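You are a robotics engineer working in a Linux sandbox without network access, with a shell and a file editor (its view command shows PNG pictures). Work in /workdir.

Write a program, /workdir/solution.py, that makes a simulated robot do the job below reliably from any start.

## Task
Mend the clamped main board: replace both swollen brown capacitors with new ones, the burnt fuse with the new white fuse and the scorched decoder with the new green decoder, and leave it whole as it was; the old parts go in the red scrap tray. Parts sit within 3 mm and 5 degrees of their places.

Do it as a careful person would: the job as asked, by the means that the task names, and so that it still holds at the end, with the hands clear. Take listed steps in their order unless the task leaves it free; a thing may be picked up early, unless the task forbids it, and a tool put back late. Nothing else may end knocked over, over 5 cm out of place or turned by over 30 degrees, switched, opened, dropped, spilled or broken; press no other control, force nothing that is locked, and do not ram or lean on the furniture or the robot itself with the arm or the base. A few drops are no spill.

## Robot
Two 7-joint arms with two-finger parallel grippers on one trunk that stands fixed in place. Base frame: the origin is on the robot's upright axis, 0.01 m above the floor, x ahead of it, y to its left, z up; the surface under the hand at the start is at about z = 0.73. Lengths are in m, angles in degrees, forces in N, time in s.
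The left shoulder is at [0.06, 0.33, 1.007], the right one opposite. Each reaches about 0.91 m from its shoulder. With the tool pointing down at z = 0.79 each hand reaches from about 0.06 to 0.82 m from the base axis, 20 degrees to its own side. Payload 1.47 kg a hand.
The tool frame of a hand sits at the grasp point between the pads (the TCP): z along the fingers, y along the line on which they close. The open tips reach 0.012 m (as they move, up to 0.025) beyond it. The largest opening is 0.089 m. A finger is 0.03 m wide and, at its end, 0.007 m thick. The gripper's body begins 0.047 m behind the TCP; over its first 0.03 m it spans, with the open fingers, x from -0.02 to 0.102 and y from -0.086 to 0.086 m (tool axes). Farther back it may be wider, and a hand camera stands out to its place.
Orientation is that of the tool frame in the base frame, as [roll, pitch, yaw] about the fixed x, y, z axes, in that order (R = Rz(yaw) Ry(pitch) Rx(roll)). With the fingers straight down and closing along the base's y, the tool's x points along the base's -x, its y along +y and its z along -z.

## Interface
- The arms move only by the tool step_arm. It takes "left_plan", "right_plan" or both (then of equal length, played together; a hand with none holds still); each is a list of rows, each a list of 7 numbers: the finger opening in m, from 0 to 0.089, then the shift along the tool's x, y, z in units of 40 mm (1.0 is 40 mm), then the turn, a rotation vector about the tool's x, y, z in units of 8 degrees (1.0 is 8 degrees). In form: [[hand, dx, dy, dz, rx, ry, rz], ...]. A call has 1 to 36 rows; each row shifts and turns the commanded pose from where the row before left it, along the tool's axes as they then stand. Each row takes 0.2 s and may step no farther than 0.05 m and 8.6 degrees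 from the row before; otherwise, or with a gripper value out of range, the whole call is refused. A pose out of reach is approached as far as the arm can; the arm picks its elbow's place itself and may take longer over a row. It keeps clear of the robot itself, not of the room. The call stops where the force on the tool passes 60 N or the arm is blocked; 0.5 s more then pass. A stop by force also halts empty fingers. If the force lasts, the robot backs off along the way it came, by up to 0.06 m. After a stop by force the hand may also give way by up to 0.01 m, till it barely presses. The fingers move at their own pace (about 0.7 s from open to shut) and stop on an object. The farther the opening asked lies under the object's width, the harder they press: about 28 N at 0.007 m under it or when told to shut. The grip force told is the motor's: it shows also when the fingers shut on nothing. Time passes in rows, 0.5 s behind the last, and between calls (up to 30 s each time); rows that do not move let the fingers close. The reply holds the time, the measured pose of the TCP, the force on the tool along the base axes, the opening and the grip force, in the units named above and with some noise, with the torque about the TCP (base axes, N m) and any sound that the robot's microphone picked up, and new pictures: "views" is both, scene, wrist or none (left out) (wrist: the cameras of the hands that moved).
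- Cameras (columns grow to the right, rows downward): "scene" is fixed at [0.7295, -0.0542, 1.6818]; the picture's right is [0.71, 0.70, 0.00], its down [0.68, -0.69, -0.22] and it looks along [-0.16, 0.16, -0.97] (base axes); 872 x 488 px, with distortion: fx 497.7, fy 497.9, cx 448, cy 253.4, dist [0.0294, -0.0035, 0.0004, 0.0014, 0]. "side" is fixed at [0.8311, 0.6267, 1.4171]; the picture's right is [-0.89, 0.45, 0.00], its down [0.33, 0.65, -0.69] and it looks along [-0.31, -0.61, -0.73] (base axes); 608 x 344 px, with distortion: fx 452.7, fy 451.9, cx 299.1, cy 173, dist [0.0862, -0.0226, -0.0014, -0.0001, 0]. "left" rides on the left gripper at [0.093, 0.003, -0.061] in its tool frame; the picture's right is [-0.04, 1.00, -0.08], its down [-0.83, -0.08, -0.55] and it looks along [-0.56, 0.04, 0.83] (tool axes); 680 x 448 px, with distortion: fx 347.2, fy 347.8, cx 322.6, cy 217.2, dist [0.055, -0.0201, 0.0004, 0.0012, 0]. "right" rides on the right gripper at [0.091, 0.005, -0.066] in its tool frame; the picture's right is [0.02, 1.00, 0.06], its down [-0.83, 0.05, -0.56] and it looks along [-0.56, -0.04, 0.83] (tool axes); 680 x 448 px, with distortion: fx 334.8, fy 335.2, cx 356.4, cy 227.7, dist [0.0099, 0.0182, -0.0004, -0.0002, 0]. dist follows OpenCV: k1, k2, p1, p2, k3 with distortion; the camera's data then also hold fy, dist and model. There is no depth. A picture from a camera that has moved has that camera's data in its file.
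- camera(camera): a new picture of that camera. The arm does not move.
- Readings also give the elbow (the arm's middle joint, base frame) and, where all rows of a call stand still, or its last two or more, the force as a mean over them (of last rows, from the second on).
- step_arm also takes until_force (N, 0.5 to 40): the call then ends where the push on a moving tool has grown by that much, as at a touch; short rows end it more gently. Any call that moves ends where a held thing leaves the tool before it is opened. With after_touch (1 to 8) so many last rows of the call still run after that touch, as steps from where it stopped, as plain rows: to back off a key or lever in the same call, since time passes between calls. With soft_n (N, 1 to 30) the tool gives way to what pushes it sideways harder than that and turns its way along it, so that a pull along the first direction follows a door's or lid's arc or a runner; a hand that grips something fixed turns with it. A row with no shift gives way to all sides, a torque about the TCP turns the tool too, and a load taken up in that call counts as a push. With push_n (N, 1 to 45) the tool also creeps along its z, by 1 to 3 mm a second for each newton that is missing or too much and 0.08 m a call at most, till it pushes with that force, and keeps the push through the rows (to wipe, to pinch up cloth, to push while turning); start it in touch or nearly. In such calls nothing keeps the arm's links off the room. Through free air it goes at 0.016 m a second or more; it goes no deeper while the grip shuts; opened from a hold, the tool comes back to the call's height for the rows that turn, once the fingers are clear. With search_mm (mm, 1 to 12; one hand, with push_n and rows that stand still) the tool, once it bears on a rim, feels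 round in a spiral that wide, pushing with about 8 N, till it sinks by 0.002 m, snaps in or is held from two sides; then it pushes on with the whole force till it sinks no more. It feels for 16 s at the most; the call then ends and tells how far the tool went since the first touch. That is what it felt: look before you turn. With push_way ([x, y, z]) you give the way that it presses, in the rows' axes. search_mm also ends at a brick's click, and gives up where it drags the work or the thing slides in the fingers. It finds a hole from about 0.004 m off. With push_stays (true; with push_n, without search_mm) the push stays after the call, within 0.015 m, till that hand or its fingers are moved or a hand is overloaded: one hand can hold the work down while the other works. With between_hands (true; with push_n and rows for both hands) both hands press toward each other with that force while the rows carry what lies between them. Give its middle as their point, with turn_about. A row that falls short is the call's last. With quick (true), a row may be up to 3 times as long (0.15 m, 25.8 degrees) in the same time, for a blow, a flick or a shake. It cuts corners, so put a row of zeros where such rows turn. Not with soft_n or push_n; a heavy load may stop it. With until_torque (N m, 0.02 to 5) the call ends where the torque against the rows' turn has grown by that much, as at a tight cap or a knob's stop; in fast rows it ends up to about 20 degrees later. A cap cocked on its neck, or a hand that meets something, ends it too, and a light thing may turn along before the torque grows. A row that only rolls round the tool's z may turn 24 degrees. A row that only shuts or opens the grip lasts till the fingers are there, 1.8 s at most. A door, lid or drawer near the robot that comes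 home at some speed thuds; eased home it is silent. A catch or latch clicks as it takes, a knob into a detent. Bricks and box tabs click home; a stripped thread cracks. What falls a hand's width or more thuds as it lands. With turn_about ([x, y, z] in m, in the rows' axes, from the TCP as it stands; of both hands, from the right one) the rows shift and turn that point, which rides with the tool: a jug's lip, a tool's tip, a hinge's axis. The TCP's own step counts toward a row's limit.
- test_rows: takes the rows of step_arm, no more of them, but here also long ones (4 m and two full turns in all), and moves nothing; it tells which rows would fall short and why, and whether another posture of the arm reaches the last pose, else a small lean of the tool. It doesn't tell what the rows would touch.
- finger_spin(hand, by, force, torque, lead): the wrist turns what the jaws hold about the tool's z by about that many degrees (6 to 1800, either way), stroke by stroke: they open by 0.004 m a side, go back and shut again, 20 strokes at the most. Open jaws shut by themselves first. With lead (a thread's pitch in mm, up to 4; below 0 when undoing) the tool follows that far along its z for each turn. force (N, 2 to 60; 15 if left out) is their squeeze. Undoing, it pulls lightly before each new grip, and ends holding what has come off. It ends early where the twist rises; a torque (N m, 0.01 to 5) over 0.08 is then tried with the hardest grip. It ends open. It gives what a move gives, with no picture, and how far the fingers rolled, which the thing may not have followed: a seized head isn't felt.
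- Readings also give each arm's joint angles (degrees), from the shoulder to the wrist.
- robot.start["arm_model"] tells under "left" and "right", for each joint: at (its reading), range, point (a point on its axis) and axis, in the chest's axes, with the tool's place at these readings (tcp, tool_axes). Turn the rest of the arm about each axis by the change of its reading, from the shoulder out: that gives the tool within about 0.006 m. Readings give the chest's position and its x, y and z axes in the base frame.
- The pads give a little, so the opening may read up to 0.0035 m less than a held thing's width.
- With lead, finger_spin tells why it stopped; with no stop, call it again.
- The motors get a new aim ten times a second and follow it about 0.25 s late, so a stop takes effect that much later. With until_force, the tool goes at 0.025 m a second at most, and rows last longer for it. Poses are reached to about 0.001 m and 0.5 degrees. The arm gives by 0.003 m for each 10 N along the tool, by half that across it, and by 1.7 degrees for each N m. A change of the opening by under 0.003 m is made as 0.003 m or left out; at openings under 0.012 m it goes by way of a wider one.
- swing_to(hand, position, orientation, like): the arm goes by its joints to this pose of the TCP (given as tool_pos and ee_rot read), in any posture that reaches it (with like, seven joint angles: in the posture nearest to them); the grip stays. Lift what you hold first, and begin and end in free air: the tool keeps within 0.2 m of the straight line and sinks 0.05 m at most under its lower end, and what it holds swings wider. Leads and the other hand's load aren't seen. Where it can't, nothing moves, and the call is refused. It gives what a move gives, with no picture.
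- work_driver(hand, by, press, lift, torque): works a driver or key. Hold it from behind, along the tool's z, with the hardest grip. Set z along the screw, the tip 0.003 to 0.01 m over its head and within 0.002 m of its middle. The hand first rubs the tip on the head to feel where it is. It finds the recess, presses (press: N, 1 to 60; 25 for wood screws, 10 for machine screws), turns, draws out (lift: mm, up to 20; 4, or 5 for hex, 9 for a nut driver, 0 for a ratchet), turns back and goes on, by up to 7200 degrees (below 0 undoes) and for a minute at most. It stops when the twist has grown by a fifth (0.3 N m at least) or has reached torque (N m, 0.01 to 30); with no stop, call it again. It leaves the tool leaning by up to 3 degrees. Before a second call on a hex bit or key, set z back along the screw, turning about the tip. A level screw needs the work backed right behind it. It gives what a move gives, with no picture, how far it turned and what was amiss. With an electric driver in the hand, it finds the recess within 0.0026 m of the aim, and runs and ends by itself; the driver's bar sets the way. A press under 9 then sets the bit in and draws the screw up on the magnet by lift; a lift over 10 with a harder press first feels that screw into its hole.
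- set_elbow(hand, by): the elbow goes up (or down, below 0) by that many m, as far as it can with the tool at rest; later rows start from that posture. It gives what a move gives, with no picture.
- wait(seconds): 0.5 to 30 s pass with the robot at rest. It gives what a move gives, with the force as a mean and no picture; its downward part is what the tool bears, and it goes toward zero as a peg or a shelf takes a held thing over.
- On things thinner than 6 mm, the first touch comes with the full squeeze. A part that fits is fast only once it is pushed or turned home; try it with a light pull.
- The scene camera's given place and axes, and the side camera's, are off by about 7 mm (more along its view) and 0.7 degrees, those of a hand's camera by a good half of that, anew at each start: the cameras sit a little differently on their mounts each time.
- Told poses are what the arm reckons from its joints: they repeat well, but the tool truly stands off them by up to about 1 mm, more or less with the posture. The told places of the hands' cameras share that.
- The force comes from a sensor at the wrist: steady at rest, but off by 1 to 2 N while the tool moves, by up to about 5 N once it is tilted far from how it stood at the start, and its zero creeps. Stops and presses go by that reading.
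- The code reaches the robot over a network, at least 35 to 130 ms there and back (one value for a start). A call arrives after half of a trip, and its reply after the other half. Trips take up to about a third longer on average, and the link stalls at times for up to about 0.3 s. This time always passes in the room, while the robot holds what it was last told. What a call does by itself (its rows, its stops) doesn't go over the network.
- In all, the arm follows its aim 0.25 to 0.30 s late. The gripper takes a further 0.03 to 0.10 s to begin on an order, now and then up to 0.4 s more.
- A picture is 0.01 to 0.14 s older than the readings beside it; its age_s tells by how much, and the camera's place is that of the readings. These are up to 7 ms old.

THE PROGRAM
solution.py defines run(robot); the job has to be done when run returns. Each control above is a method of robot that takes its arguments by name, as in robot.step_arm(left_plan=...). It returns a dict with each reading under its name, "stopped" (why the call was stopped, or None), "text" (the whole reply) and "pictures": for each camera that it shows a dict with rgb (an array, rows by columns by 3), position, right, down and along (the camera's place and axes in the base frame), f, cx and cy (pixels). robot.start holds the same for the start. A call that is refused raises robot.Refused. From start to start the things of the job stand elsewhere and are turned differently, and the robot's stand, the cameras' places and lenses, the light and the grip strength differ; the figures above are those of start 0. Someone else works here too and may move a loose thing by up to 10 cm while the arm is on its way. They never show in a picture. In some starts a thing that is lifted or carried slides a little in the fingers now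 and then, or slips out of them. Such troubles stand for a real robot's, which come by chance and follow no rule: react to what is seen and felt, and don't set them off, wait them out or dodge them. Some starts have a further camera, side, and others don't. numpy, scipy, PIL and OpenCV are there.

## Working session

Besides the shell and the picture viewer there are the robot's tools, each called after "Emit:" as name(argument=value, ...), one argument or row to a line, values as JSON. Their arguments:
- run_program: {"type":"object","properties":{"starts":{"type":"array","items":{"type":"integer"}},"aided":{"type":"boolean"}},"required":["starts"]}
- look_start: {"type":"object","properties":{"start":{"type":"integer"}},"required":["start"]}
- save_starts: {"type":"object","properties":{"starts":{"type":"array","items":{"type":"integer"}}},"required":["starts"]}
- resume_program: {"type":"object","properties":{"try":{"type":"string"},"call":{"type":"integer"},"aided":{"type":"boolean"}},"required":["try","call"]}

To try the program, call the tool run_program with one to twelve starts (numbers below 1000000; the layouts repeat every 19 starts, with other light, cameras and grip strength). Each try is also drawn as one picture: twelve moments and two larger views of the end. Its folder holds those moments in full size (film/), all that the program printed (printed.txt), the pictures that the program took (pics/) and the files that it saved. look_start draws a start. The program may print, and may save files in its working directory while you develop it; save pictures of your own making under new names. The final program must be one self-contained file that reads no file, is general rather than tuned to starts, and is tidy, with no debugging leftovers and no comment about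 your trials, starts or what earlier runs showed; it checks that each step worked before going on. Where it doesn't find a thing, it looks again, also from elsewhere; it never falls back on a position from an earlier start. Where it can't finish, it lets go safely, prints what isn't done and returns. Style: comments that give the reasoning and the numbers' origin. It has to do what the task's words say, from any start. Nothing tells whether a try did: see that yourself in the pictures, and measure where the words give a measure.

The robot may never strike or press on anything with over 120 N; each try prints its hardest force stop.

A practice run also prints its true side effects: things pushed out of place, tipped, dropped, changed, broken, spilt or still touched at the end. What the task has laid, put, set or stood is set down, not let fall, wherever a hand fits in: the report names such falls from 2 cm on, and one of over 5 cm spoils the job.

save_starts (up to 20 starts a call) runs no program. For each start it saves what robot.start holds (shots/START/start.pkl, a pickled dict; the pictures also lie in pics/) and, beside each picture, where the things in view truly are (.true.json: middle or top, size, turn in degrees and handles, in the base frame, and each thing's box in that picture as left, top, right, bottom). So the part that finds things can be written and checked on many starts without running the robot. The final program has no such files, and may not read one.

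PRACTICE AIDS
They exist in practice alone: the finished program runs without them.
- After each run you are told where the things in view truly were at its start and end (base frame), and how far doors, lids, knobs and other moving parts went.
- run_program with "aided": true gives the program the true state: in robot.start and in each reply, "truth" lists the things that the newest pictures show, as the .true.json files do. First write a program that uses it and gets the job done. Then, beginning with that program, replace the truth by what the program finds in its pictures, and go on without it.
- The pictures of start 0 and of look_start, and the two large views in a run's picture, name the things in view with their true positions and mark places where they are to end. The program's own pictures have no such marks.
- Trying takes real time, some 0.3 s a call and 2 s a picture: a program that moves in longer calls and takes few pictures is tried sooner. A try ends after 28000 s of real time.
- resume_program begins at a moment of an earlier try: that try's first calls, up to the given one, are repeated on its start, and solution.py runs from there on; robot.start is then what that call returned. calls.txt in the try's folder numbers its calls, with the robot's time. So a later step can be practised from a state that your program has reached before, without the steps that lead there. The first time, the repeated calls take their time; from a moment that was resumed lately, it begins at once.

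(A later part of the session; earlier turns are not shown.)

```bash
cd /workdir && ls && cat build.sh && wc -l src/*.py && cat src/a_geometry.py src/b1_vision.py
```

```text
build.sh
dev
dump.py
ev
lg
pics
runs
sec
shots
solution.py
src
start0
cd /workdir; if [ "$1" = final ]; then cat src/*.py > solution.py; else cat src/*.py dev/log.py > solution.py; echo "DROP=${1:-0}; MAXFAIL=18 if DROP else 10" >> solution.py; fi; python -c "import ast;ast.parse(open('solution.py').read())"; python -m pyflakes solution.py 2>/dev/null | head
   180 src/a_geometry.py
   311 src/b1_vision.py
   270 src/b2_parts.py
   138 src/b3_bench.py
   260 src/c_arm.py
   910 src/d_job.py
  2069 total
import itertools
from contextlib import suppress
from functools import lru_cache

import cv2
import numpy as np
from scipy import ndimage
from scipy.spatial.distance import cdist
from scipy.spatial.transform import Rotation

MM = 0.001
X, Y, Z = np.eye(3)


class Failed(Exception):
    """A step did not work; the message says which."""


# ---------------------------------------------------------------- geometry
# A pose is a 4 x 4 matrix. Angles are in degrees.

def unit(v):
    v = np.asarray(v, float)
    return v / np.linalg.norm(v, axis=-1, keepdims=True)


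def pose(rotation=np.eye(3), place=(0, 0, 0)):
    t = np.eye(4)
    t[:3, :3], t[:3, 3] = rotation[:3, :3], place
    return t


def shift(by):
    return pose(place=by)


def turn(axis, angle):
    """The rotation about a unit axis, by Rodrigues' formula."""
    x, y, z = axis
    cross = np.array([[0, -z, y], [z, 0, -x], [-y, x, 0]])
    a = np.radians(angle)
    return pose(np.eye(3) + np.sin(a) * cross + (1 - np.cos(a)) * cross @ cross)


def nudge(six):
    """The pose for a shift in mm and a rotation vector in degrees."""
    return pose(Rotation.from_rotvec(six[3:6], degrees=True).as_matrix(), np.asarray(six[:3]) * MM)


def inverse(t):
    return pose(t[:3, :3].T, -t[:3, :3].T @ t[:3, 3])


def apply(t, points):
    return np.asarray(points, float) @ t[:3, :3].T + t[:3, 3]


def frame(z, y, place=(0, 0, 0)):
    """The pose with this z axis whose y axis is as near to y as it can be."""
    z = unit(z)
    x = unit(np.cross(y, z))
    return pose(np.column_stack([x, np.cross(z, x), z]), place)


def turn_between(a, b):
    """The rotation vector that takes pose a to pose b, in a's axes."""
    return Rotation.from_matrix(a[:3, :3].T @ b[:3, :3]).as_rotvec(degrees=True)


def blend(a, b, share):
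    turned = a @ nudge(np.r_[0, 0, 0, turn_between(a, b) * share])
    return pose(turned, a[:3, 3] + (b[:3, 3] - a[:3, 3]) * share)


def heading(v):
    return np.degrees(np.arctan2(v[1], v[0]))


def apart(a, b):
    """The distance and the angle between two poses."""
    return np.linalg.norm(a[:3, 3] - b[:3, 3]), np.linalg.norm(turn_between(a, b))


def moved(t, six):
    """A pose shifted and turned on the spot, along and about the axes of its parent frame."""
    return shift(t[:3, 3]) @ nudge(six) @ pose(t)


def beyond(t, half, points):
    """How far points lie beyond the edge of a rectangle about pose t; below 0 over it."""
    return (np.abs(apply(inverse(t), points)[..., :2]) - half).max(-1)


class Box:
    """A box from corner lo to corner hi in the frame t."""

    def __init__(self, t, lo, hi):
        lo, hi = np.minimum(lo, hi), np.maximum(lo, hi)
        self.t, self.half = t @ shift((lo + hi) / 2), (hi - lo) / 2

    def distance(self, points):
        """From each point to the surface; below 0 inside."""
        out = np.abs((points - self.t[:3, 3]) @ self.t[:3, :3]) - self.half
        return np.linalg.norm(np.maximum(out, 0), axis=-1) + np.minimum(out.max(-1), 0)

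    def between(self, eye, points):
        """Whether the box cuts the line of sight from the eye to each point."""
        start, way = (eye - self.t[:3, 3]) @ self.t[:3, :3], (points - eye) @ self.t[:3, :3] + 1e-12
        a, b = (-self.half - start) / way, (self.half - start) / way
        return np.maximum(np.minimum(a, b).max(-1), 0.1) < np.minimum(np.maximum(a, b).min(-1), 1)

    def widened(self, by):
        return Box(self.t, -self.half - [by, by, 0], self.half + [by, by, 0])

    def corners(self):
        return apply(self.t, np.array(list(itertools.product((-1, 1), repeat=3))) * self.half)

    def surface(self, step):
        axes = [np.linspace(-1, 1, int(np.ceil(2 * h / step)) + 1) for h in self.half]
        grid = np.stack(np.meshgrid(*axes), -1).reshape(-1, 3)
        return apply(self.t, grid[np.abs(grid).max(1) == 1] * self.half)


# ---------------------------------------------------------------- the hand

OPEN = 0.089
FINGER_HALF_WIDTH = 0.015


def tip(opening):
    """How far the finger tips stand beyond the TCP. The fingers swing on 54.8 mm links, which
    stand straight at 18 mm of opening; the ends of this arc are the data sheet's 12 and 25 mm."""
    return 0.0246 - 0.0548 + np.sqrt(0.0548 ** 2 - (opening / 2 - 0.009) ** 2)


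def lowest_point(opening, tilt):
    """The middle of the finger tips, or if the hand is tilted, their lower corner."""
    return np.array([-FINGER_HALF_WIDTH * np.sign(tilt), 0, tip(opening)])


def hand_boxes(t, opening):
    """The gripper's outline in mm: first both finger ends and both fingers, then what is behind."""
    inner, end = opening / 2 / MM, tip(opening) / MM
    boxes = []
    for wide, near, far, back, front in ((15.3, 0, 7, 10, 0), (16, 0, 13.5, 41, 10), (15, 3, 24, 72, 41),
                                         (8, 20, 38, 72, 50), (8, 35, 52, 90, 60)):
        boxes += [((-wide, s * (inner + near), end - back), (wide, s * (inner + far), end - front)) for s in (-1, 1)]
    boxes += [((-28, -55, -80), (28, 55, -47)), ((-40, -55, -170), (40, 55, -80)),      # body
              ((-62, -20, -123), (-30, 20, -80)), ((-55, -55, -300), (55, 55, -170)),   # plug, wrist
              ((68, -22, -104), (112, 22, -56)), ((30, -6, -130), (80, 6, -85))]        # camera, bracket
    return [Box(t, np.array(lo) * MM, np.array(hi) * MM) for lo, hi in boxes]


@lru_cache(None)
def hand_skin(opening):
    boxes = hand_boxes(pose(), opening)
    return np.vstack([box.surface(0.005 if i < 4 else 0.014) for i, box in enumerate(boxes)])


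def hand_clear(t, opening, boxes, by=0.0):
    """Whether a hand at pose t keeps that far from all the boxes. A few points are tried first."""
    skin = apply(t, hand_skin(round(opening, 3)))
    return all(box.distance(points).min() > by for points in (skin[::17], skin) for box in boxes)


def pointing_down(yaw, tilt=0, roll=0):
    """Fingers down, the camera on the side that yaw names. Tilt swings the tips toward that side
    (the camera rises), roll swings them along the line on which they close."""
    return turn(Z, yaw) @ turn(X, 180) @ turn(Y, tilt) @ turn(X, roll)


def leans(hand):
    """A hand leant over each way as far as its plug and its camera allow above a table."""
    tilt = np.degrees(np.arcsin(hand[2, 0]))
    return [hand @ lean for lean in (turn(Y, 55 - tilt), turn(Y, -30 - tilt), turn(X, 35), turn(X, -35))]


def placed(attitude, tool_point, place):
    """The pose with this attitude that brings a point of the tool to a place."""
    return pose(attitude, place - attitude[:3, :3] @ tool_point)


# ---------------------------------------------------------------- pictures

class View:
    """A picture with its camera. `hands` are the boxes of the hands, which may hide things in it."""

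    def __init__(self, picture, hands=(), correction=np.zeros(6)):
        self.rgb = cv2.GaussianBlur(np.float32(picture["rgb"]), (0, 0), 0.6)
        self.lens = np.array([[picture["f"], 0, picture["cx"]], [0, picture.get("fy", picture["f"]), picture["cy"]],
                              [0, 0, 1]])
        self.dist = np.array(picture.get("dist", np.zeros(5)), float)
        self.t = frame(picture["along"], picture["down"], picture["position"]) @ nudge(correction)
        self.hands = hands

    def project(self, points):
        local = (points - self.t[:3, 3]) @ self.t[:3, :3]
        x, y = np.moveaxis(local[..., :2] / np.maximum(local[..., 2:], MM), -1, 0)
        k1, k2, p1, p2, k3 = self.dist
        r2 = np.minimum(x * x + y * y, 2)      # past the picture's corners the polynomial would fold back
        gain = 1 + r2 * (k1 + r2 * (k2 + r2 * k3)) + 2 * np.clip(p1 * y + p2 * x, -0.1, 0.1)
        return np.stack([x * gain + p2 * r2, y * gain + p1 * r2], -1) * np.diag(self.lens)[:2] + self.lens[:2, 2]

    def colours(self, pixels):
        pixels = np.float32(pixels)
        flat = pixels.reshape(len(pixels), -1, 2)
        found = cv2.remap(self.rgb, flat, None, cv2.INTER_LINEAR, borderMode=cv2.BORDER_REPLICATE)
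        return found.reshape(*pixels.shape[:-1], 3)

    def sees(self, points, boxes=()):
        """Which points lie in the picture, with no hand and none of the boxes in front of them."""
        pixels = self.project(points)
        seen = np.all((pixels > 3) & (pixels < np.array(self.rgb.shape[1::-1]) - 4), -1)
        for box in (*self.hands, *boxes):
            seen[seen] = ~box.between(self.t[:3, 3], points[seen])
        return seen

    def ground(self, points, boxes=()):
        """The colours on a grid that lies behind the hands and boxes, and which points are in sight."""
        free = np.ones(self.rgb.shape[:2], np.uint8)
        for box in (*self.hands, *boxes):
            if apply(inverse(self.t), box.corners())[:, 2].min() > 0.01:
                cv2.fillConvexPoly(free, cv2.convexHull(np.int32(self.project(box.corners()))), 0)
        pixels = np.float32(self.project(points))
        return self.colours(pixels), cv2.remap(free, pixels, None, cv2.INTER_NEAREST) > 0


def grid(t, half_x, half_y, step):
    """Points on the xy plane of a pose: x grows with the column, y with the row."""
    x, y = np.meshgrid(*(np.arange(-round(half / step), round(half / step) + 1) * step for half in (half_x, half_y)))
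    return apply(t, np.stack([x, y, 0 * x], -1))


# A tone maps colours to a number that is high on one kind of thing. Hues are taken as shares of the
# brightness, so shade hardly changes them; the 30 counts added calm the grain in dark places.

def ramp(value, low, high):
    return np.clip((value - low) / (high - low), 0, 1)


def excess(rgb, channel):
    """By how much one colour outweighs both others."""
    return (rgb[..., channel] - np.maximum(rgb[..., channel - 1], rgb[..., channel - 2])) / (rgb.sum(-1) + 30)


def green(rgb):
    return ramp(excess(rgb, 1), -0.03, 0.17)     # the slate mat has about 0, board and decoder 0.2


def blue(rgb):
    return ramp(excess(rgb, 2), 0.02, 0.2)       # the mat has up to 0.05, a capacitor 0.15 to 0.35


def red(rgb):
    """Red and pink, but not the orange of a wooden table, whose green lies midway."""
    r, g, b = np.moveaxis(rgb, -1, 0)
    return ramp((r - g - np.maximum(g - b, 0)) / (r + g + b + 30), 0, 0.3)


def cool(rgb):
    """The slate mat against the wooden table."""
    return ramp((rgb[..., 2] - rgb[..., 0]) / (rgb.sum(-1) + 30), -0.14, -0.03)


def white(rgb):
    return np.log(rgb.min(-1) + 15)


def dark(rgb):
    return -np.log(rgb.mean(-1) + 20)


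def resembles(rgb, sample):
    """Where the colour is that of most of the sample, be it in half shade."""
    if not len(sample):
        return np.zeros(rgb.shape[:-1], bool)
    ratio = np.log((rgb + 20) / (np.median(sample, 0) + 20))
    return (np.ptp(ratio, axis=-1) < 0.22) & (abs(ratio.mean(-1)) < 0.6)


def strip_mean(image, angle, length, width, along=0, across=0):
    """At each pixel, the mean over a turned rectangle that lies so far along and across from it."""
    size = int(np.hypot(length / 2 + abs(along), width / 2 + abs(across))) + 1
    x, y = np.moveaxis(grid(turn(Z, -angle), size, size, 1)[..., :2], -1, 0)
    kernel = ramp(length / 2 - abs(x - along), -0.5, 0.5) * ramp(width / 2 - abs(y - across), -0.5, 0.5)
    return cv2.filter2D(np.float32(image), -1, np.float32(kernel / kernel.sum()))


def patch_score(image, angle, length, width):
    """How much a rectangle stands out from a rim around it that is a third of its width wide."""
    inside = strip_mean(image, angle, length, width)
    outer = length + width / 1.5, width + width / 1.5
    share = length * width / np.prod(outer)
    return inside - 0.8 * (strip_mean(image, angle, *outer) - share * inside) / (1 - share)


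def ridge_score(image, angle, length, width):
    """How much both halves of a thin bar stand out from each of its sides and ends. A mere step in
    brightness or a longer line gets nothing."""
    halves = [strip_mean(image, angle, length / 2, width * 0.8, along=s * length / 4) for s in (-1, 1)]
    around = [strip_mean(image, angle, length / 2, width, along=a * length / 4, across=s * 1.3 * width)
              for a in (-1, 1) for s in (-1, 1)]
    around += [strip_mean(image, angle, 1.5 * width, width, along=s * (length / 2 + 1.3 * width)) for s in (-1, 1)]
    return (np.minimum(*halves) + np.mean(halves, 0)) / 2 - np.max(around, 0)


def best_rectangles(image, points, size, scorer=patch_score, allowed=True, count=1, angles=range(0, 180, 10)):
    """The best places and headings for a rectangle in a level map, as (score, pose)."""
    step = np.linalg.norm(points[0, 1, :2] - points[0, 0, :2])
    scores = np.array([scorer(image, angle, *np.divide(size, step)) for angle in angles])
    best, found = scores.max(0) * allowed, []
    for _ in range(count):
        row, column = np.unravel_index(best.argmax(), best.shape)
        found.append((best[row, column], pose(turn(Z, angles[scores[:, row, column].argmax()]), points[row, column])))
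        best[np.linalg.norm(points - points[row, column], axis=-1) < 0.7 * size[0]] = -1
    return found


# ---------------------------------------------------------------- fitting outlines

def block(lo, hi):
    """The corners of a box given in mm."""
    return Box(pose(), np.multiply(lo, MM), np.multiply(hi, MM)).corners()


def drum(radius, bottom, top):
    """Points on both rims of an upright cylinder given in mm."""
    angles = np.radians(np.arange(0, 360, 10))
    return np.array([[radius * np.cos(a), radius * np.sin(a), z] for z in (bottom, top) for a in angles]) * MM


def scaled(t, k):
    return t @ np.diag([k, k, k, 1])


class Outline:
    """The outline of a convex solid in one view; place(x) is its pose for the unknowns x. An edge is
    where the tone falls. To the share `any_step`, any change of colour counts instead: that is
    sharper than a hue, and also serves for metal, which may be brighter or darker than its ground."""

    def __init__(self, view, solid, tone, place, any_step=0.0, behind=()):
        self.view, self.solid, self.tone, self.place = view, solid, tone, place
        self.any_step, self.behind = any_step, behind

    def pixels(self, x, points):
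        return self.view.project(apply(self.place(x), points))

    def edges(self, x):
        """Points in sight on the outline, and beside each a point a little farther round it."""
        corners = self.pixels(x, self.solid)
        ring = cv2.convexHull(np.float32(corners), returnPoints=False)[:, 0]
        ring = np.r_[ring, ring[0]]
        run = np.r_[0, np.cumsum(np.linalg.norm(np.diff(self.solid[ring], axis=0), axis=1))]
        at = (np.arange(90) + 0.5) / 90 * run[-1]
        points, ahead = (np.column_stack([np.interp(at + lead, run, c) for c in self.solid[ring].T])
                         for lead in (0, 0.05 * MM))
        seen = self.view.sees(apply(self.place(x), points), self.behind)
        return points[seen], ahead[seen]

    def trace(self, x, reach):
        """Search up to `reach` pixels across the outline for the steepest outward fall of the tone.
        Gives the function from the unknowns to the misses in pixels, and a weight for each."""
        points, ahead = self.edges(x)
        if not len(points):
            return lambda x: np.zeros(0), np.zeros(0)
        pixels = self.pixels(x, points)
        along = unit(self.pixels(x, ahead) - pixels)
        out = along[:, ::-1] * [1, -1]
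        steps = np.arange(-reach - 4, reach + 4.1, 0.25)
        lines = pixels[:, None] + steps[:, None] * out[:, None]
        rgb = sum(self.view.colours(lines + side * along[:, None]) for side in (-1, 0, 1)) / 3
        sigma = 4 * max(0.9, reach / 8)
        tone, colour = (ndimage.gaussian_filter1d(values, sigma, 1, order=1) * 2.5 * sigma   # a sharp step's height
                        for values in (self.tone(rgb), rgb / (np.linalg.norm(rgb.mean(1), axis=1) + 25)[:, None, None]))
        fall = self.any_step * np.linalg.norm(colour, axis=2) - (1 - self.any_step) * tone
        best = (fall * ramp(abs(steps), reach + 1, reach) * (1 - 0.3 * (steps / reach) ** 2)).argmax(1)
        rows = np.arange(len(best))
        found, weights = lines[rows, best], ramp(fall[rows, best], 0.04, 0.15)
        return lambda x: ((self.pixels(x, points) - found) * out).sum(1), weights


def fit(outlines, spread, reaches=(12, 6, 3, 2)):
    """The unknowns, each expected within its spread of 0, that lay the outlines on the pictures'
    edges. Also gives the support: the share of the outlines that then has an edge within 2 pixels,
    taken for the direction in which that is worst, so two matching long sides don't hide a slip."""
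    spread = np.array(spread, float)
    x = np.zeros(len(spread))
    for reach in reaches:
        traces, weights = zip(*(outline.trace(x, reach) for outline in outlines))
        weights = np.concatenate(weights)
        miss, *nudged = (np.concatenate([trace(x + d) for trace in traces]) for d in (0, *np.diag(spread / 100)))
        slopes, step = (np.array(nudged) - miss) * 100, np.zeros(len(x))
        for tolerance in np.geomspace(2 * reach, max(reach / 4, 1.2), 6):       # stray edges count less and less
            trust = weights / (1 + ((miss + step @ slopes) / tolerance) ** 2) ** 2 / max(1.5, reach / 2) ** 2
            step = -np.linalg.solve(slopes * trust @ slopes.T + np.eye(len(x)), slopes * trust @ miss + x / spread)
        x = x + step * spread
    good = (weights > 0) & (abs(miss + step @ slopes) < 2)
    borne_out, in_all = (slopes * share @ slopes.T + 4 * np.eye(len(x)) for share in (good, 1))
    return x, min(np.linalg.eigvals(np.linalg.solve(in_all, borne_out)).real.min(), good.sum() / 30)


class Finger(Outline):
    """The edges of a hand's own finger that stand against the background in its camera: the pad's
    tip, the pad's far edge, the back's near edge and the near corner. Figures are in mm."""

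    def __init__(self, view, opening, side, place):
        super().__init__(view, None, dark, place)
        y, z = opening / 2 / MM + 0.2, tip(opening) / MM
        runs = (((-14.9, y, z - 32), (-14.9, y, z - 5), 12), ((-10, y, z - 0.45), (10, y, z - 0.45), 10),
                ((15.1, y + 3, z - 0.9), (15.1, y + 6, z - 0.9), 4), ((15.9, y + 6.8, z - 5), (15.9, y + 6.8, z - 14), 6))
        mirror = np.array([1, side, 1]) * MM
        self.points = np.vstack([np.linspace(a, b, n) for a, b, n in runs]) * mirror
        self.ahead = self.points + 0.01 * side * np.vstack([[np.subtract(b, a)] * n for a, b, n in runs]) * mirror

    def edges(self, x):
        return self.points, self.ahead


# ---------------------------------------------------------------- printed surfaces

def detail(rgb, seen):
    """The fine detail of a map, with the same contrast in glare as in shade."""
    image = cv2.GaussianBlur(rgb.mean(-1), (0, 0), 0.8)
    seen = cv2.erode(np.float32(seen), np.ones((5, 5)))

    def around(values, sigma):
        return cv2.GaussianBlur(values * seen, (0, 0), sigma) / (cv2.GaussianBlur(seen, (0, 0), sigma) + 1e-3)

    fine = image - around(image, 3)
    return np.clip(fine / np.sqrt(around(fine ** 2, 8) + 4), -2.5, 2.5) * seen


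class Print:
    """What is printed on a flat surface, as the first pictures showed it, to find it again by."""

    STEP = 0.4 * MM

    def __init__(self, sightings, half_x, half_y, behind=()):
        self.points = grid(pose(), half_x, half_y, self.STEP)
        images, seen = zip(*(self.map(view, apply(t, self.points), behind) for view, t in sightings))
        self.image = np.float32(np.sum(images, 0) / np.maximum(np.sum(seen, 0), 1))

    @staticmethod
    def map(view, points, behind):
        rgb, seen = view.ground(points, behind)
        return detail(rgb, seen), seen

    def search(self, view, t, distance, angles, behind=()):
        """The pose, within a distance of t and turned by one of the angles, at which it matches best."""
        radius = np.linalg.norm(self.points[0, 0])
        points = grid(t, distance + radius, distance + radius, self.STEP)
        image = self.map(view, points, behind)[0]

        def match(image, angle, *_):
            turned = np.float32(grid(turn(Z, -angle), radius, radius, self.STEP) - self.points[0, 0]) / self.STEP
            return cv2.filter2D(image, -1, cv2.remap(self.image, turned[..., 0], turned[..., 1], cv2.INTER_LINEAR),
                                borderType=cv2.BORDER_CONSTANT)

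        return t @ best_rectangles(image, grid(pose(), *[distance + radius] * 2, self.STEP), (1, 1), match,
                                   angles=angles)[0][1]


class Patches:
    """A print in one view, matched square by square; it is fitted like an Outline. Squares count
    less the farther they are from the focus, so that the fit is best there."""

    def __init__(self, view, printed, place, focus=(0, 0, 0), behind=()):
        self.view, self.printed, self.place, self.focus, self.behind = view, printed, place, focus, behind

    def trace(self, x, reach):
        known, (half_x, half_y, _), step = self.printed.image, self.printed.points[-1, -1], Print.STEP
        half, margin = min(16, len(known) // 2 - 1), reach + 2
        image, seen = Print.map(self.view, grid(self.place(x), half_x + margin * step, half_y + margin * step, step),
                                self.behind)
        points, found, weights = [], [], []
        for row, column in itertools.product(*(range(half, n - half, min(20, n // 10 + 1)) for n in known.shape)):
            square = known[row - half:row + half + 1, column - half:column + half + 1]
            window = np.s_[row - half:row + half + 2 * margin + 1, column - half:column + half + 2 * margin + 1]
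            if seen[window].mean() < 0.8 or square.std() < 0.4:
                continue
            likeness = cv2.matchTemplate(image[window], square, cv2.TM_CCOEFF_NORMED)
            _, best, _, (u, v) = cv2.minMaxLoc(likeness[1:-1, 1:-1])
            peak = [at + 1 - margin + (a - c) / (2 * (a + c - 2 * b) - 1e-6)          # the top of a parabola
                    for at, (a, b, c) in ((u, likeness[v + 1, u:u + 3]), (v, likeness[v:v + 3, u + 1]))]
            point = self.printed.points[row, column]
            points.append(point)
            found.append(point + np.r_[np.clip(peak, -margin, margin), 0] * step)
            weights.append(2 * ramp(best, 0.45, 0.7) / (1 + (np.linalg.norm((point - self.focus)[:2]) / 0.04) ** 2))
        points = np.reshape(points, (-1, 3))
        pixels = self.view.project(apply(self.place(x), np.reshape(found, (-1, 3))))
        return lambda x: (self.view.project(apply(self.place(x), points)) - pixels).ravel(), np.repeat(weights, 2)
```

```bash
cd /workdir && cat src/b2_parts.py
```

```text
# ---------------------------------------------------------------- the parts
# All things of the job share one scale k, which is measured on the board. The sizes here are in mm
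# at k = 1, read off close-up pictures. A part's frame lies at its body's middle and is parallel to
# the board's when the part is seated.

class Grip:
    """A hand's pose on a part, the part's width between the pads, and a cost: lower is better."""

    def __init__(self, t, width, cost):
        self.t, self.width, self.cost = t, width, cost
        self.around = []        # boxes that the open fingers have to pass

    def on(self, t):
        return Grip(t @ self.t, self.width, self.cost)

    def clear(self, boxes, play):
        """Whether the hand is free, both shut on the part and open by that much more."""
        return hand_clear(self.t, self.width + play, self.around + boxes) and hand_clear(self.t, self.width, boxes)


class Kind:
    """A kind of part."""

    PRONG_LENGTH = 5.1
    lying = pose()          # turns it onto its side, with its longest extent along x
    prongs = ()             # pins or tabs as (x, size along x, size along y); they key it to its socket
    round = False           # whether it may roll about its long axis
    yaw_step, tilts = 180, (0, -10, 10, -20, 20, -30, 30)      # of a hand that holds it at its seat

    def __init__(self, name, tone):
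        self.name, self.tone = name, tone
        self.size = np.ptp(self.body, axis=0)
        self.footprint = np.abs(self.lying[:3, :3] @ self.size)
        self.solid = np.vstack([self.body] + [np.array([x * MM, 0, -self.size[2] / 2 - self.PRONG_LENGTH * MM])
                                              for x, _, _ in self.prongs])

    def box(self, t, k):
        return Box(t, -k * (self.size / 2 + bool(self.prongs) * self.PRONG_LENGTH * MM * Z), k * self.size / 2)

    def outlines(self, view, place, k, behind=()):
        return [Outline(view, self.body * k, self.tone, place, 0.8, behind)]

    def marks(self, view, place, t, k):
        """More outlines for a part near pose t, once it is known which way round it is: its prongs."""
        bottom, body = -self.size[2] / 2 / MM, Box(t, -k * self.size / 2, k * self.size / 2)
        return [Outline(view, k * block((x - size_x / 2, -size_y / 2, bottom - self.PRONG_LENGTH),
                                        (x + size_x / 2, size_y / 2, bottom)), white, place, 1, [body])
                for x, size_x, size_y in self.prongs]

    def roll(self, view, t, k):
        """The turn about its own axis that its outline leaves open; none if it is not round."""
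        return pose()

    def refine(self, views, t, k, behind, spread, reaches=(5, 3, 2)):
        """The pose near t that fits the views best, and its support."""
        outlines = [outline for view in views for outline in self.outlines(view, lambda x: moved(t, x), k, behind)]
        x, support = fit(outlines, spread, reaches)
        return moved(t, x), support

    def spot(self, rgb, seen, points, k, count):
        """Likely poses of such parts in a level map, as (score, pose); 1 is a clear find."""
        likeness = ramp(self.tone(rgb), 0.25, 0.55) * seen
        patches = ndimage.label(likeness > 0.5)[0]
        areas = np.bincount(patches.ravel()) * np.linalg.norm(points[0, 1, :2] - points[0, 0, :2]) ** 2
        likeness *= (patches == 0) | (areas[patches] < 4 * np.prod(self.footprint[:2] * k))      # not the cloth
        return [(score / 0.6, t @ self.lying)
                for score, t in best_rectangles(likeness, points, self.footprint[:2] * k, count=count)]

    def seat_grips(self, k):
        """The ways to hold the part by its top as it goes in or out, in the part's frame."""
        for depth, tilt, yaw in itertools.product(self.depths, self.tilts, range(0, 360, self.yaw_step)):
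            attitude = pointing_down(yaw, tilt)
            width = k * np.ptp(self.body @ attitude[:3, 1])
            yield Grip(placed(attitude, tip(width) * Z, (k * self.size[2] / 2 - depth * MM) * Z), width,
                       abs(tilt) / 25 + (self.depths[0] - depth) / 4)

    def flatness(self, t):
        """1 for a part that lies on its side, 0 for one that stands on end or on edge."""
        length, _, thickness = (t @ inverse(self.lying))[2, :3]
        return np.sqrt(max(1 - length ** 2, 0)) if self.round else abs(thickness)

    def rest_frame(self, t):
        """For a loose part: z upward as far as its shape allows, and x along its longer side."""
        axes = list((t @ inverse(self.lying))[:3, :3].T)
        if self.round and self.flatness(t) > 0.7:
            up = Z - axes[0] * axes[0][2]
        else:
            up = axes.pop(np.abs(axes)[:, 2].argmax())
        return frame(up * up[2], np.cross(up * up[2], axes[0]), t[:3, 3])

    def extent(self, t, k):
        """The box round a loose part, prongs included."""
        corners = apply(inverse(self.rest_frame(t)) @ t, self.solid * k)
        return Box(self.rest_frame(t), corners.min(0), corners.max(0))

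    def loose_grip(self, box, yaw, tilt=0, roll=0, slide=0.0, raised=0.0, skew=0):
        """A grip on a loose part with that extent. The middle of the tips, or with a tilt their lower
        corner, lies `slide` from its middle toward the camera, and `reach` less `raised` below it."""
        across, width = pointing_down(yaw + skew, 0, roll), 2 * box.half[1 - yaw // 90 % 2]
        hand = placed(across @ turn(Y, tilt), lowest_point(width, tilt), apply(across, [slide, 0, self.reach * MM - raised]))
        return Grip(box.t @ hand, width, (abs(tilt) + abs(roll) + 3 * abs(skew)) / 40 + (abs(slide) + 3 * raised) / 0.02)

    def any_grips(self, t, k, skews=(0,)):
        """All ways to lift a loose part; its prongs, or a fuse's ends, give the poorest hold. Pads
        that close askew turn the part to suit them, as long as it fits between them when open."""
        box = self.extent(t, k)
        for yaw, skew, tilt, raised in itertools.product((0, 90, 180, 270), skews, (0, -20, -10, 10, 20, 40), (0, 0.5, 0.8)):
            farthest = max(box.half[yaw // 90 % 2] - 6 * MM + (0 if tilt else FINGER_HALF_WIDTH - MM), 0)
            rolls = (0, -15, 15, -30, 30) if self.round and self.flatness(t) > 0.7 and not yaw % 180 else (0,)
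            for roll, slide in itertools.product(rolls, np.unique(np.linspace(-farthest, farthest, 5))):
                grip = self.loose_grip(box, yaw, tilt, roll, slide, raised * self.reach * MM, skew)
                grip.cost += 1.5 * (abs(grip.t[:3, 1] @ t[:3, 2 if self.prongs else 0]) > 0.7)
                if self.flatness(t) < 0.7:
                    grip.cost -= 8 * max(self.flatness(hand @ inverse(grip.t) @ t) for hand in leans(grip.t))
                grip.around = [box] if skew else []
                yield grip

    def ready_grips(self, t, k):
        """The grips on a loose part from which it can be fitted. A part with prongs is held by the
        11 mm next to them, prongs to the camera, which leaves its top to the other hand."""
        box = self.extent(t, k)
        yaw = 90 * round(heading(-t[:3, 2] @ box.t[:3, :3]) / 90)
        slide = k * (self.size[2] - self.PRONG_LENGTH * MM) / 2 - 10.5 * MM + FINGER_HALF_WIDTH
        return [self.loose_grip(box, yaw, 0, roll, slide) for roll in ((0, -15, 15) if self.round else (0,))]


class Capacitor(Kind):
    body = np.vstack([drum(7.6, -11.4, 11.4), drum(8.25, -10.75, 10.75)])
    lying, round, prongs = turn(Y, 90), True, ((-3.8, 1, 3), (3.8, 3, 1))
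    yaw_step, depths, reach, entry = 30, (14.5, 12), 7, 2.9
    TOP = 11.6      # the level of its bare metal top, which is 13 mm across

    def marks(self, view, place, t, k):
        """The glossy sleeve mirrors the fingers beside it, but the top's edge is always sharp."""
        facing = unit(apply(inverse(t), view.t[:3, 3]))[2] > 0.3
        return [Outline(view, drum(6.5, self.TOP, self.TOP) * k, white, place)] * int(facing)

    def roll(self, view, t, k):
        """The least turn that lays its axes on the cross that is scored in its top."""
        angles = np.arange(-45, 315, 0.5)
        spokes = np.array([(r * np.cos(a), r * np.sin(a), self.TOP) for r in np.linspace(2, 4.5, 6)
                           for a in np.radians(angles)])
        middles = grid(pose(), 1.2, 1.2, 0.3).reshape(-1, 1, 3)
        rgb = view.colours(view.project(apply(t, (middles + spokes) * k * MM)))
        darkness = dark(rgb).reshape(len(middles), -1, 180).mean(1)       # the four arms are summed
        lines = -ndimage.gaussian_filter1d(darkness, 14, order=2, mode="wrap")
        return turn(Z, angles[lines.max(0).argmax()])


class Decoder(Kind):
    body, lying, prongs = block((-15, -3, -8.4), (15, 3, 8.4)), turn(X, 90), ((-4.3, 13.6, 1.2), (9, 5.2, 1.2))
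    depths, reach, entry = (12, 9), 2.6, 2.2
    dot = drum(1.13, 8.4, 8.4) - 12 * MM * X

    def marks(self, view, place, t, k):
        """The white dot on its top, and that top's edges, fix its pitch."""
        marks = super().marks(view, place, t, k)
        if unit(apply(inverse(t), view.t[:3, 3]))[2] > 0.3:
            marks += [Outline(view, self.dot * k, white, place),
                      Outline(view, block((-15, -3, 8.4), (15, 3, 8.4)) * k, self.tone, place, 1)]
        return marks


class Cover(Kind):
    body = block((-22.75, -15.9, -13.35), (22.75, 15.9, 13.35))
    yaw_step, depths, reach, entry = 90, (18,), 8, 2.3

    def flatness(self, t):
        """Only the right way up will do."""
        return (1 + t[2, 2]) / 2


class Fuse(Kind):
    body, round, reach, entry = apply(turn(Y, 90), drum(2.25, -12, 12)), True, 2.0, 3.3
    barrel = apply(turn(Y, 90), drum(2.3, -7, 7))

    def outlines(self, view, place, k, behind=()):
        """The barrel has a colour of its own; the end caps mirror their surroundings."""
        return [Outline(view, self.barrel * k, self.tone, place, 0.3, behind),
                Outline(view, self.body * k, self.tone, place, 1, behind)]

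    def spot(self, rgb, seen, points, k, count):
        """It may differ little from the table, but nothing else there is a short thin bar."""
        found = best_rectangles(self.tone(rgb) - 0.7 * red(rgb), points, self.footprint[:2] * k, ridge_score,
                                ndimage.binary_erosion(seen, iterations=3), count)
        return [(score / 0.3, t) for score, t in found]

    def ready_grips(self, t, k, deeper=0.0):
        """The clips are closer together than a finger is wide, so only a finger's corner fits. Its
        edges rise at 40 and 50 degrees, so it sits 1.3 mm off the middle to clear both clips alike."""
        return [self.loose_grip(self.extent(t, k), yaw, 40, 0, -1.3 * MM, -deeper) for yaw in (0, 180)]

    def seat_grips(self, k):
        """In the clips there is no ground right under it, so the fingers can take a safer hold."""
        return self.ready_grips(pose(), k, 0.7 * MM)


CAPACITOR, OLD_CAPACITOR = Capacitor("new capacitor", blue), Capacitor("swollen capacitor", dark)
DECODER, OLD_DECODER = Decoder("new decoder", green), Decoder("scorched decoder", dark)
FUSE, OLD_FUSE = Fuse("new fuse", white), Fuse("burnt fuse", dark)
COVER = Cover("shield cover", white)
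NEW_PARTS = (CAPACITOR, DECODER, FUSE)


def measure_loose(kind, views, guess, k, behind):
    """A loose part's pose and its support. A stripe or a neighbour may have misled the first guess,
    or the part may stand on end or lean on something, so while it fits badly, such poses are tried,
    and then edges are sought farther off."""
    fits, flat = [], kind.rest_frame(guess)
    turns = [(turn(Z, yaw), 0) for yaw in (0, 25, -25, 90)] + [(pose(), aside) for aside in (3, -3)]
    turns += [(turn(Z, yaw) @ turn(axis, angle), 0) for angle in (90, 25, -25) for yaw in (0, 90)
              for axis in ((Y,) if kind.round else (X, Y))]
    for farther, (turned, aside) in itertools.product(((), (20, 14)), turns):
        lift = np.ptp(apply(turned @ kind.lying, kind.body)[:, 2]) - kind.footprint[2]
        start = flat @ shift((0, aside * MM, k * lift / 2)) @ turned @ kind.lying
        fits.append(kind.refine(views, start, k, behind, (4, 4, 3, 5, 5, 10), (*farther, 8, 5, 3, 2, 2)))
        if fits[-1][1] > 0.75:
            break
    return max(fits, key=lambda found: found[1])


def keying_evidence(kind, view, t, k):
    """How well a picture shows the prongs, and a capacitor's stripe and top, where pose t puts them."""
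    eye, bottom, evidence = apply(inverse(t), view.t[:3, 3]), -kind.size[2] / 2 / MM, 0
    across = unit(np.cross(Z, eye))
    pixel = np.linalg.norm(eye) / view.lens[0, 0] / k / MM

    def colours(points, behind=()):
        points = apply(t, np.asarray(points) * k * MM)
        return view.colours(view.project(points)), view.sees(points, behind)

    body = [Box(t, -k * kind.size / 2, k * kind.size / 2)]
    for x, size_x, size_y in kind.prongs:       # each prong has two long edges
        half = (abs(across[0]) * size_x + abs(across[1]) * size_y) / 2
        line = np.linspace((x, 0, bottom - 1.5), (x, 0, bottom - 4.5), 6)
        for side in (-across, across):
            (inner, outer), seen = colours([line + side * max(half - 1.5 * pixel, 0),
                                            line + side * (half + 1.5 * pixel)], body)
            contrast = seen.all(0) @ np.log((inner + 15) / (outer + 15)) / len(line)
            evidence += min(np.sqrt(np.mean(contrast ** 2)), 0.8)
    if kind is DECODER and unit(eye)[2] > 0.3:      # the dot is brighter than the top's other end
        (dot, plain), seen = colours([kind.dot / MM * [side, 1, 1] for side in (1, -1)])
        evidence += seen.all() * np.clip(np.median(white(dot) - white(plain)), -0.8, 0.8)
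    if kind is CAPACITOR:
        # The pale stripe lies on the -x side and is 45 degrees wide. Unlike glare, it has sharp borders.
        for side in (-1, 1):
            outs = np.array([turn(Z, 180 + side * angle)[:3, 0] for angle in np.linspace(16.5, 28.5, 5)])
            lines = np.array([outs * 8.25 + z * Z for z in range(-9, 8, 2)])
            (inner, outer), seen = colours([lines - side * across * 1.2 * pixel, lines + side * across * 1.2 * pixel])
            seen = seen.all((0, 2))
            step = np.max(seen @ np.log((inner[..., 0] + 15) / (outer[..., 0] + 15))) / max(seen.sum(), 1)
            facing = outs[2] @ unit(eye * [1, 1, 0])
            evidence += ramp(facing, 0.3, 0.55) * ramp(seen.sum(), 0, 4) * (2 * ramp(step, 0.1, 0.4) - 1)
        ring = drum(1, 0, 0)[:36] / MM
        rgb, seen = colours([ring * 8.25 + z * Z for z in range(-9, 10, 3)])
        seen &= ring @ unit(eye * [1, 1, 0]) > 0.35
        end, end_seen = colours(ring * 4 + kind.TOP * np.sign(eye[2]) * Z)
        if abs(eye[2]) > 0.25 * np.linalg.norm(eye) and seen.any() and end_seen.any():
            # In red light the metal top is brighter than the blue sleeve; the underside is not.
            metal = np.log((np.median(end[end_seen, 0]) + 15) / (np.percentile(rgb[seen, 0], 30) + 15))
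            evidence += np.sign(eye[2]) * (ramp(metal, 0, 0.5) - 0.5)
    return evidence


def key_turn(kind, sightings, k, step=10):
    """The turn of a part within its own outline that the sightings (view, pose) bear out best."""
    turns = (turn(X, end) @ turn(Z, roll) for end in (0, 180) for roll in range(0, 360, step if kind.round else 180))
    return max(turns, key=lambda turned: sum(keying_evidence(kind, view, t @ turned, k) for view, t in sightings))
```

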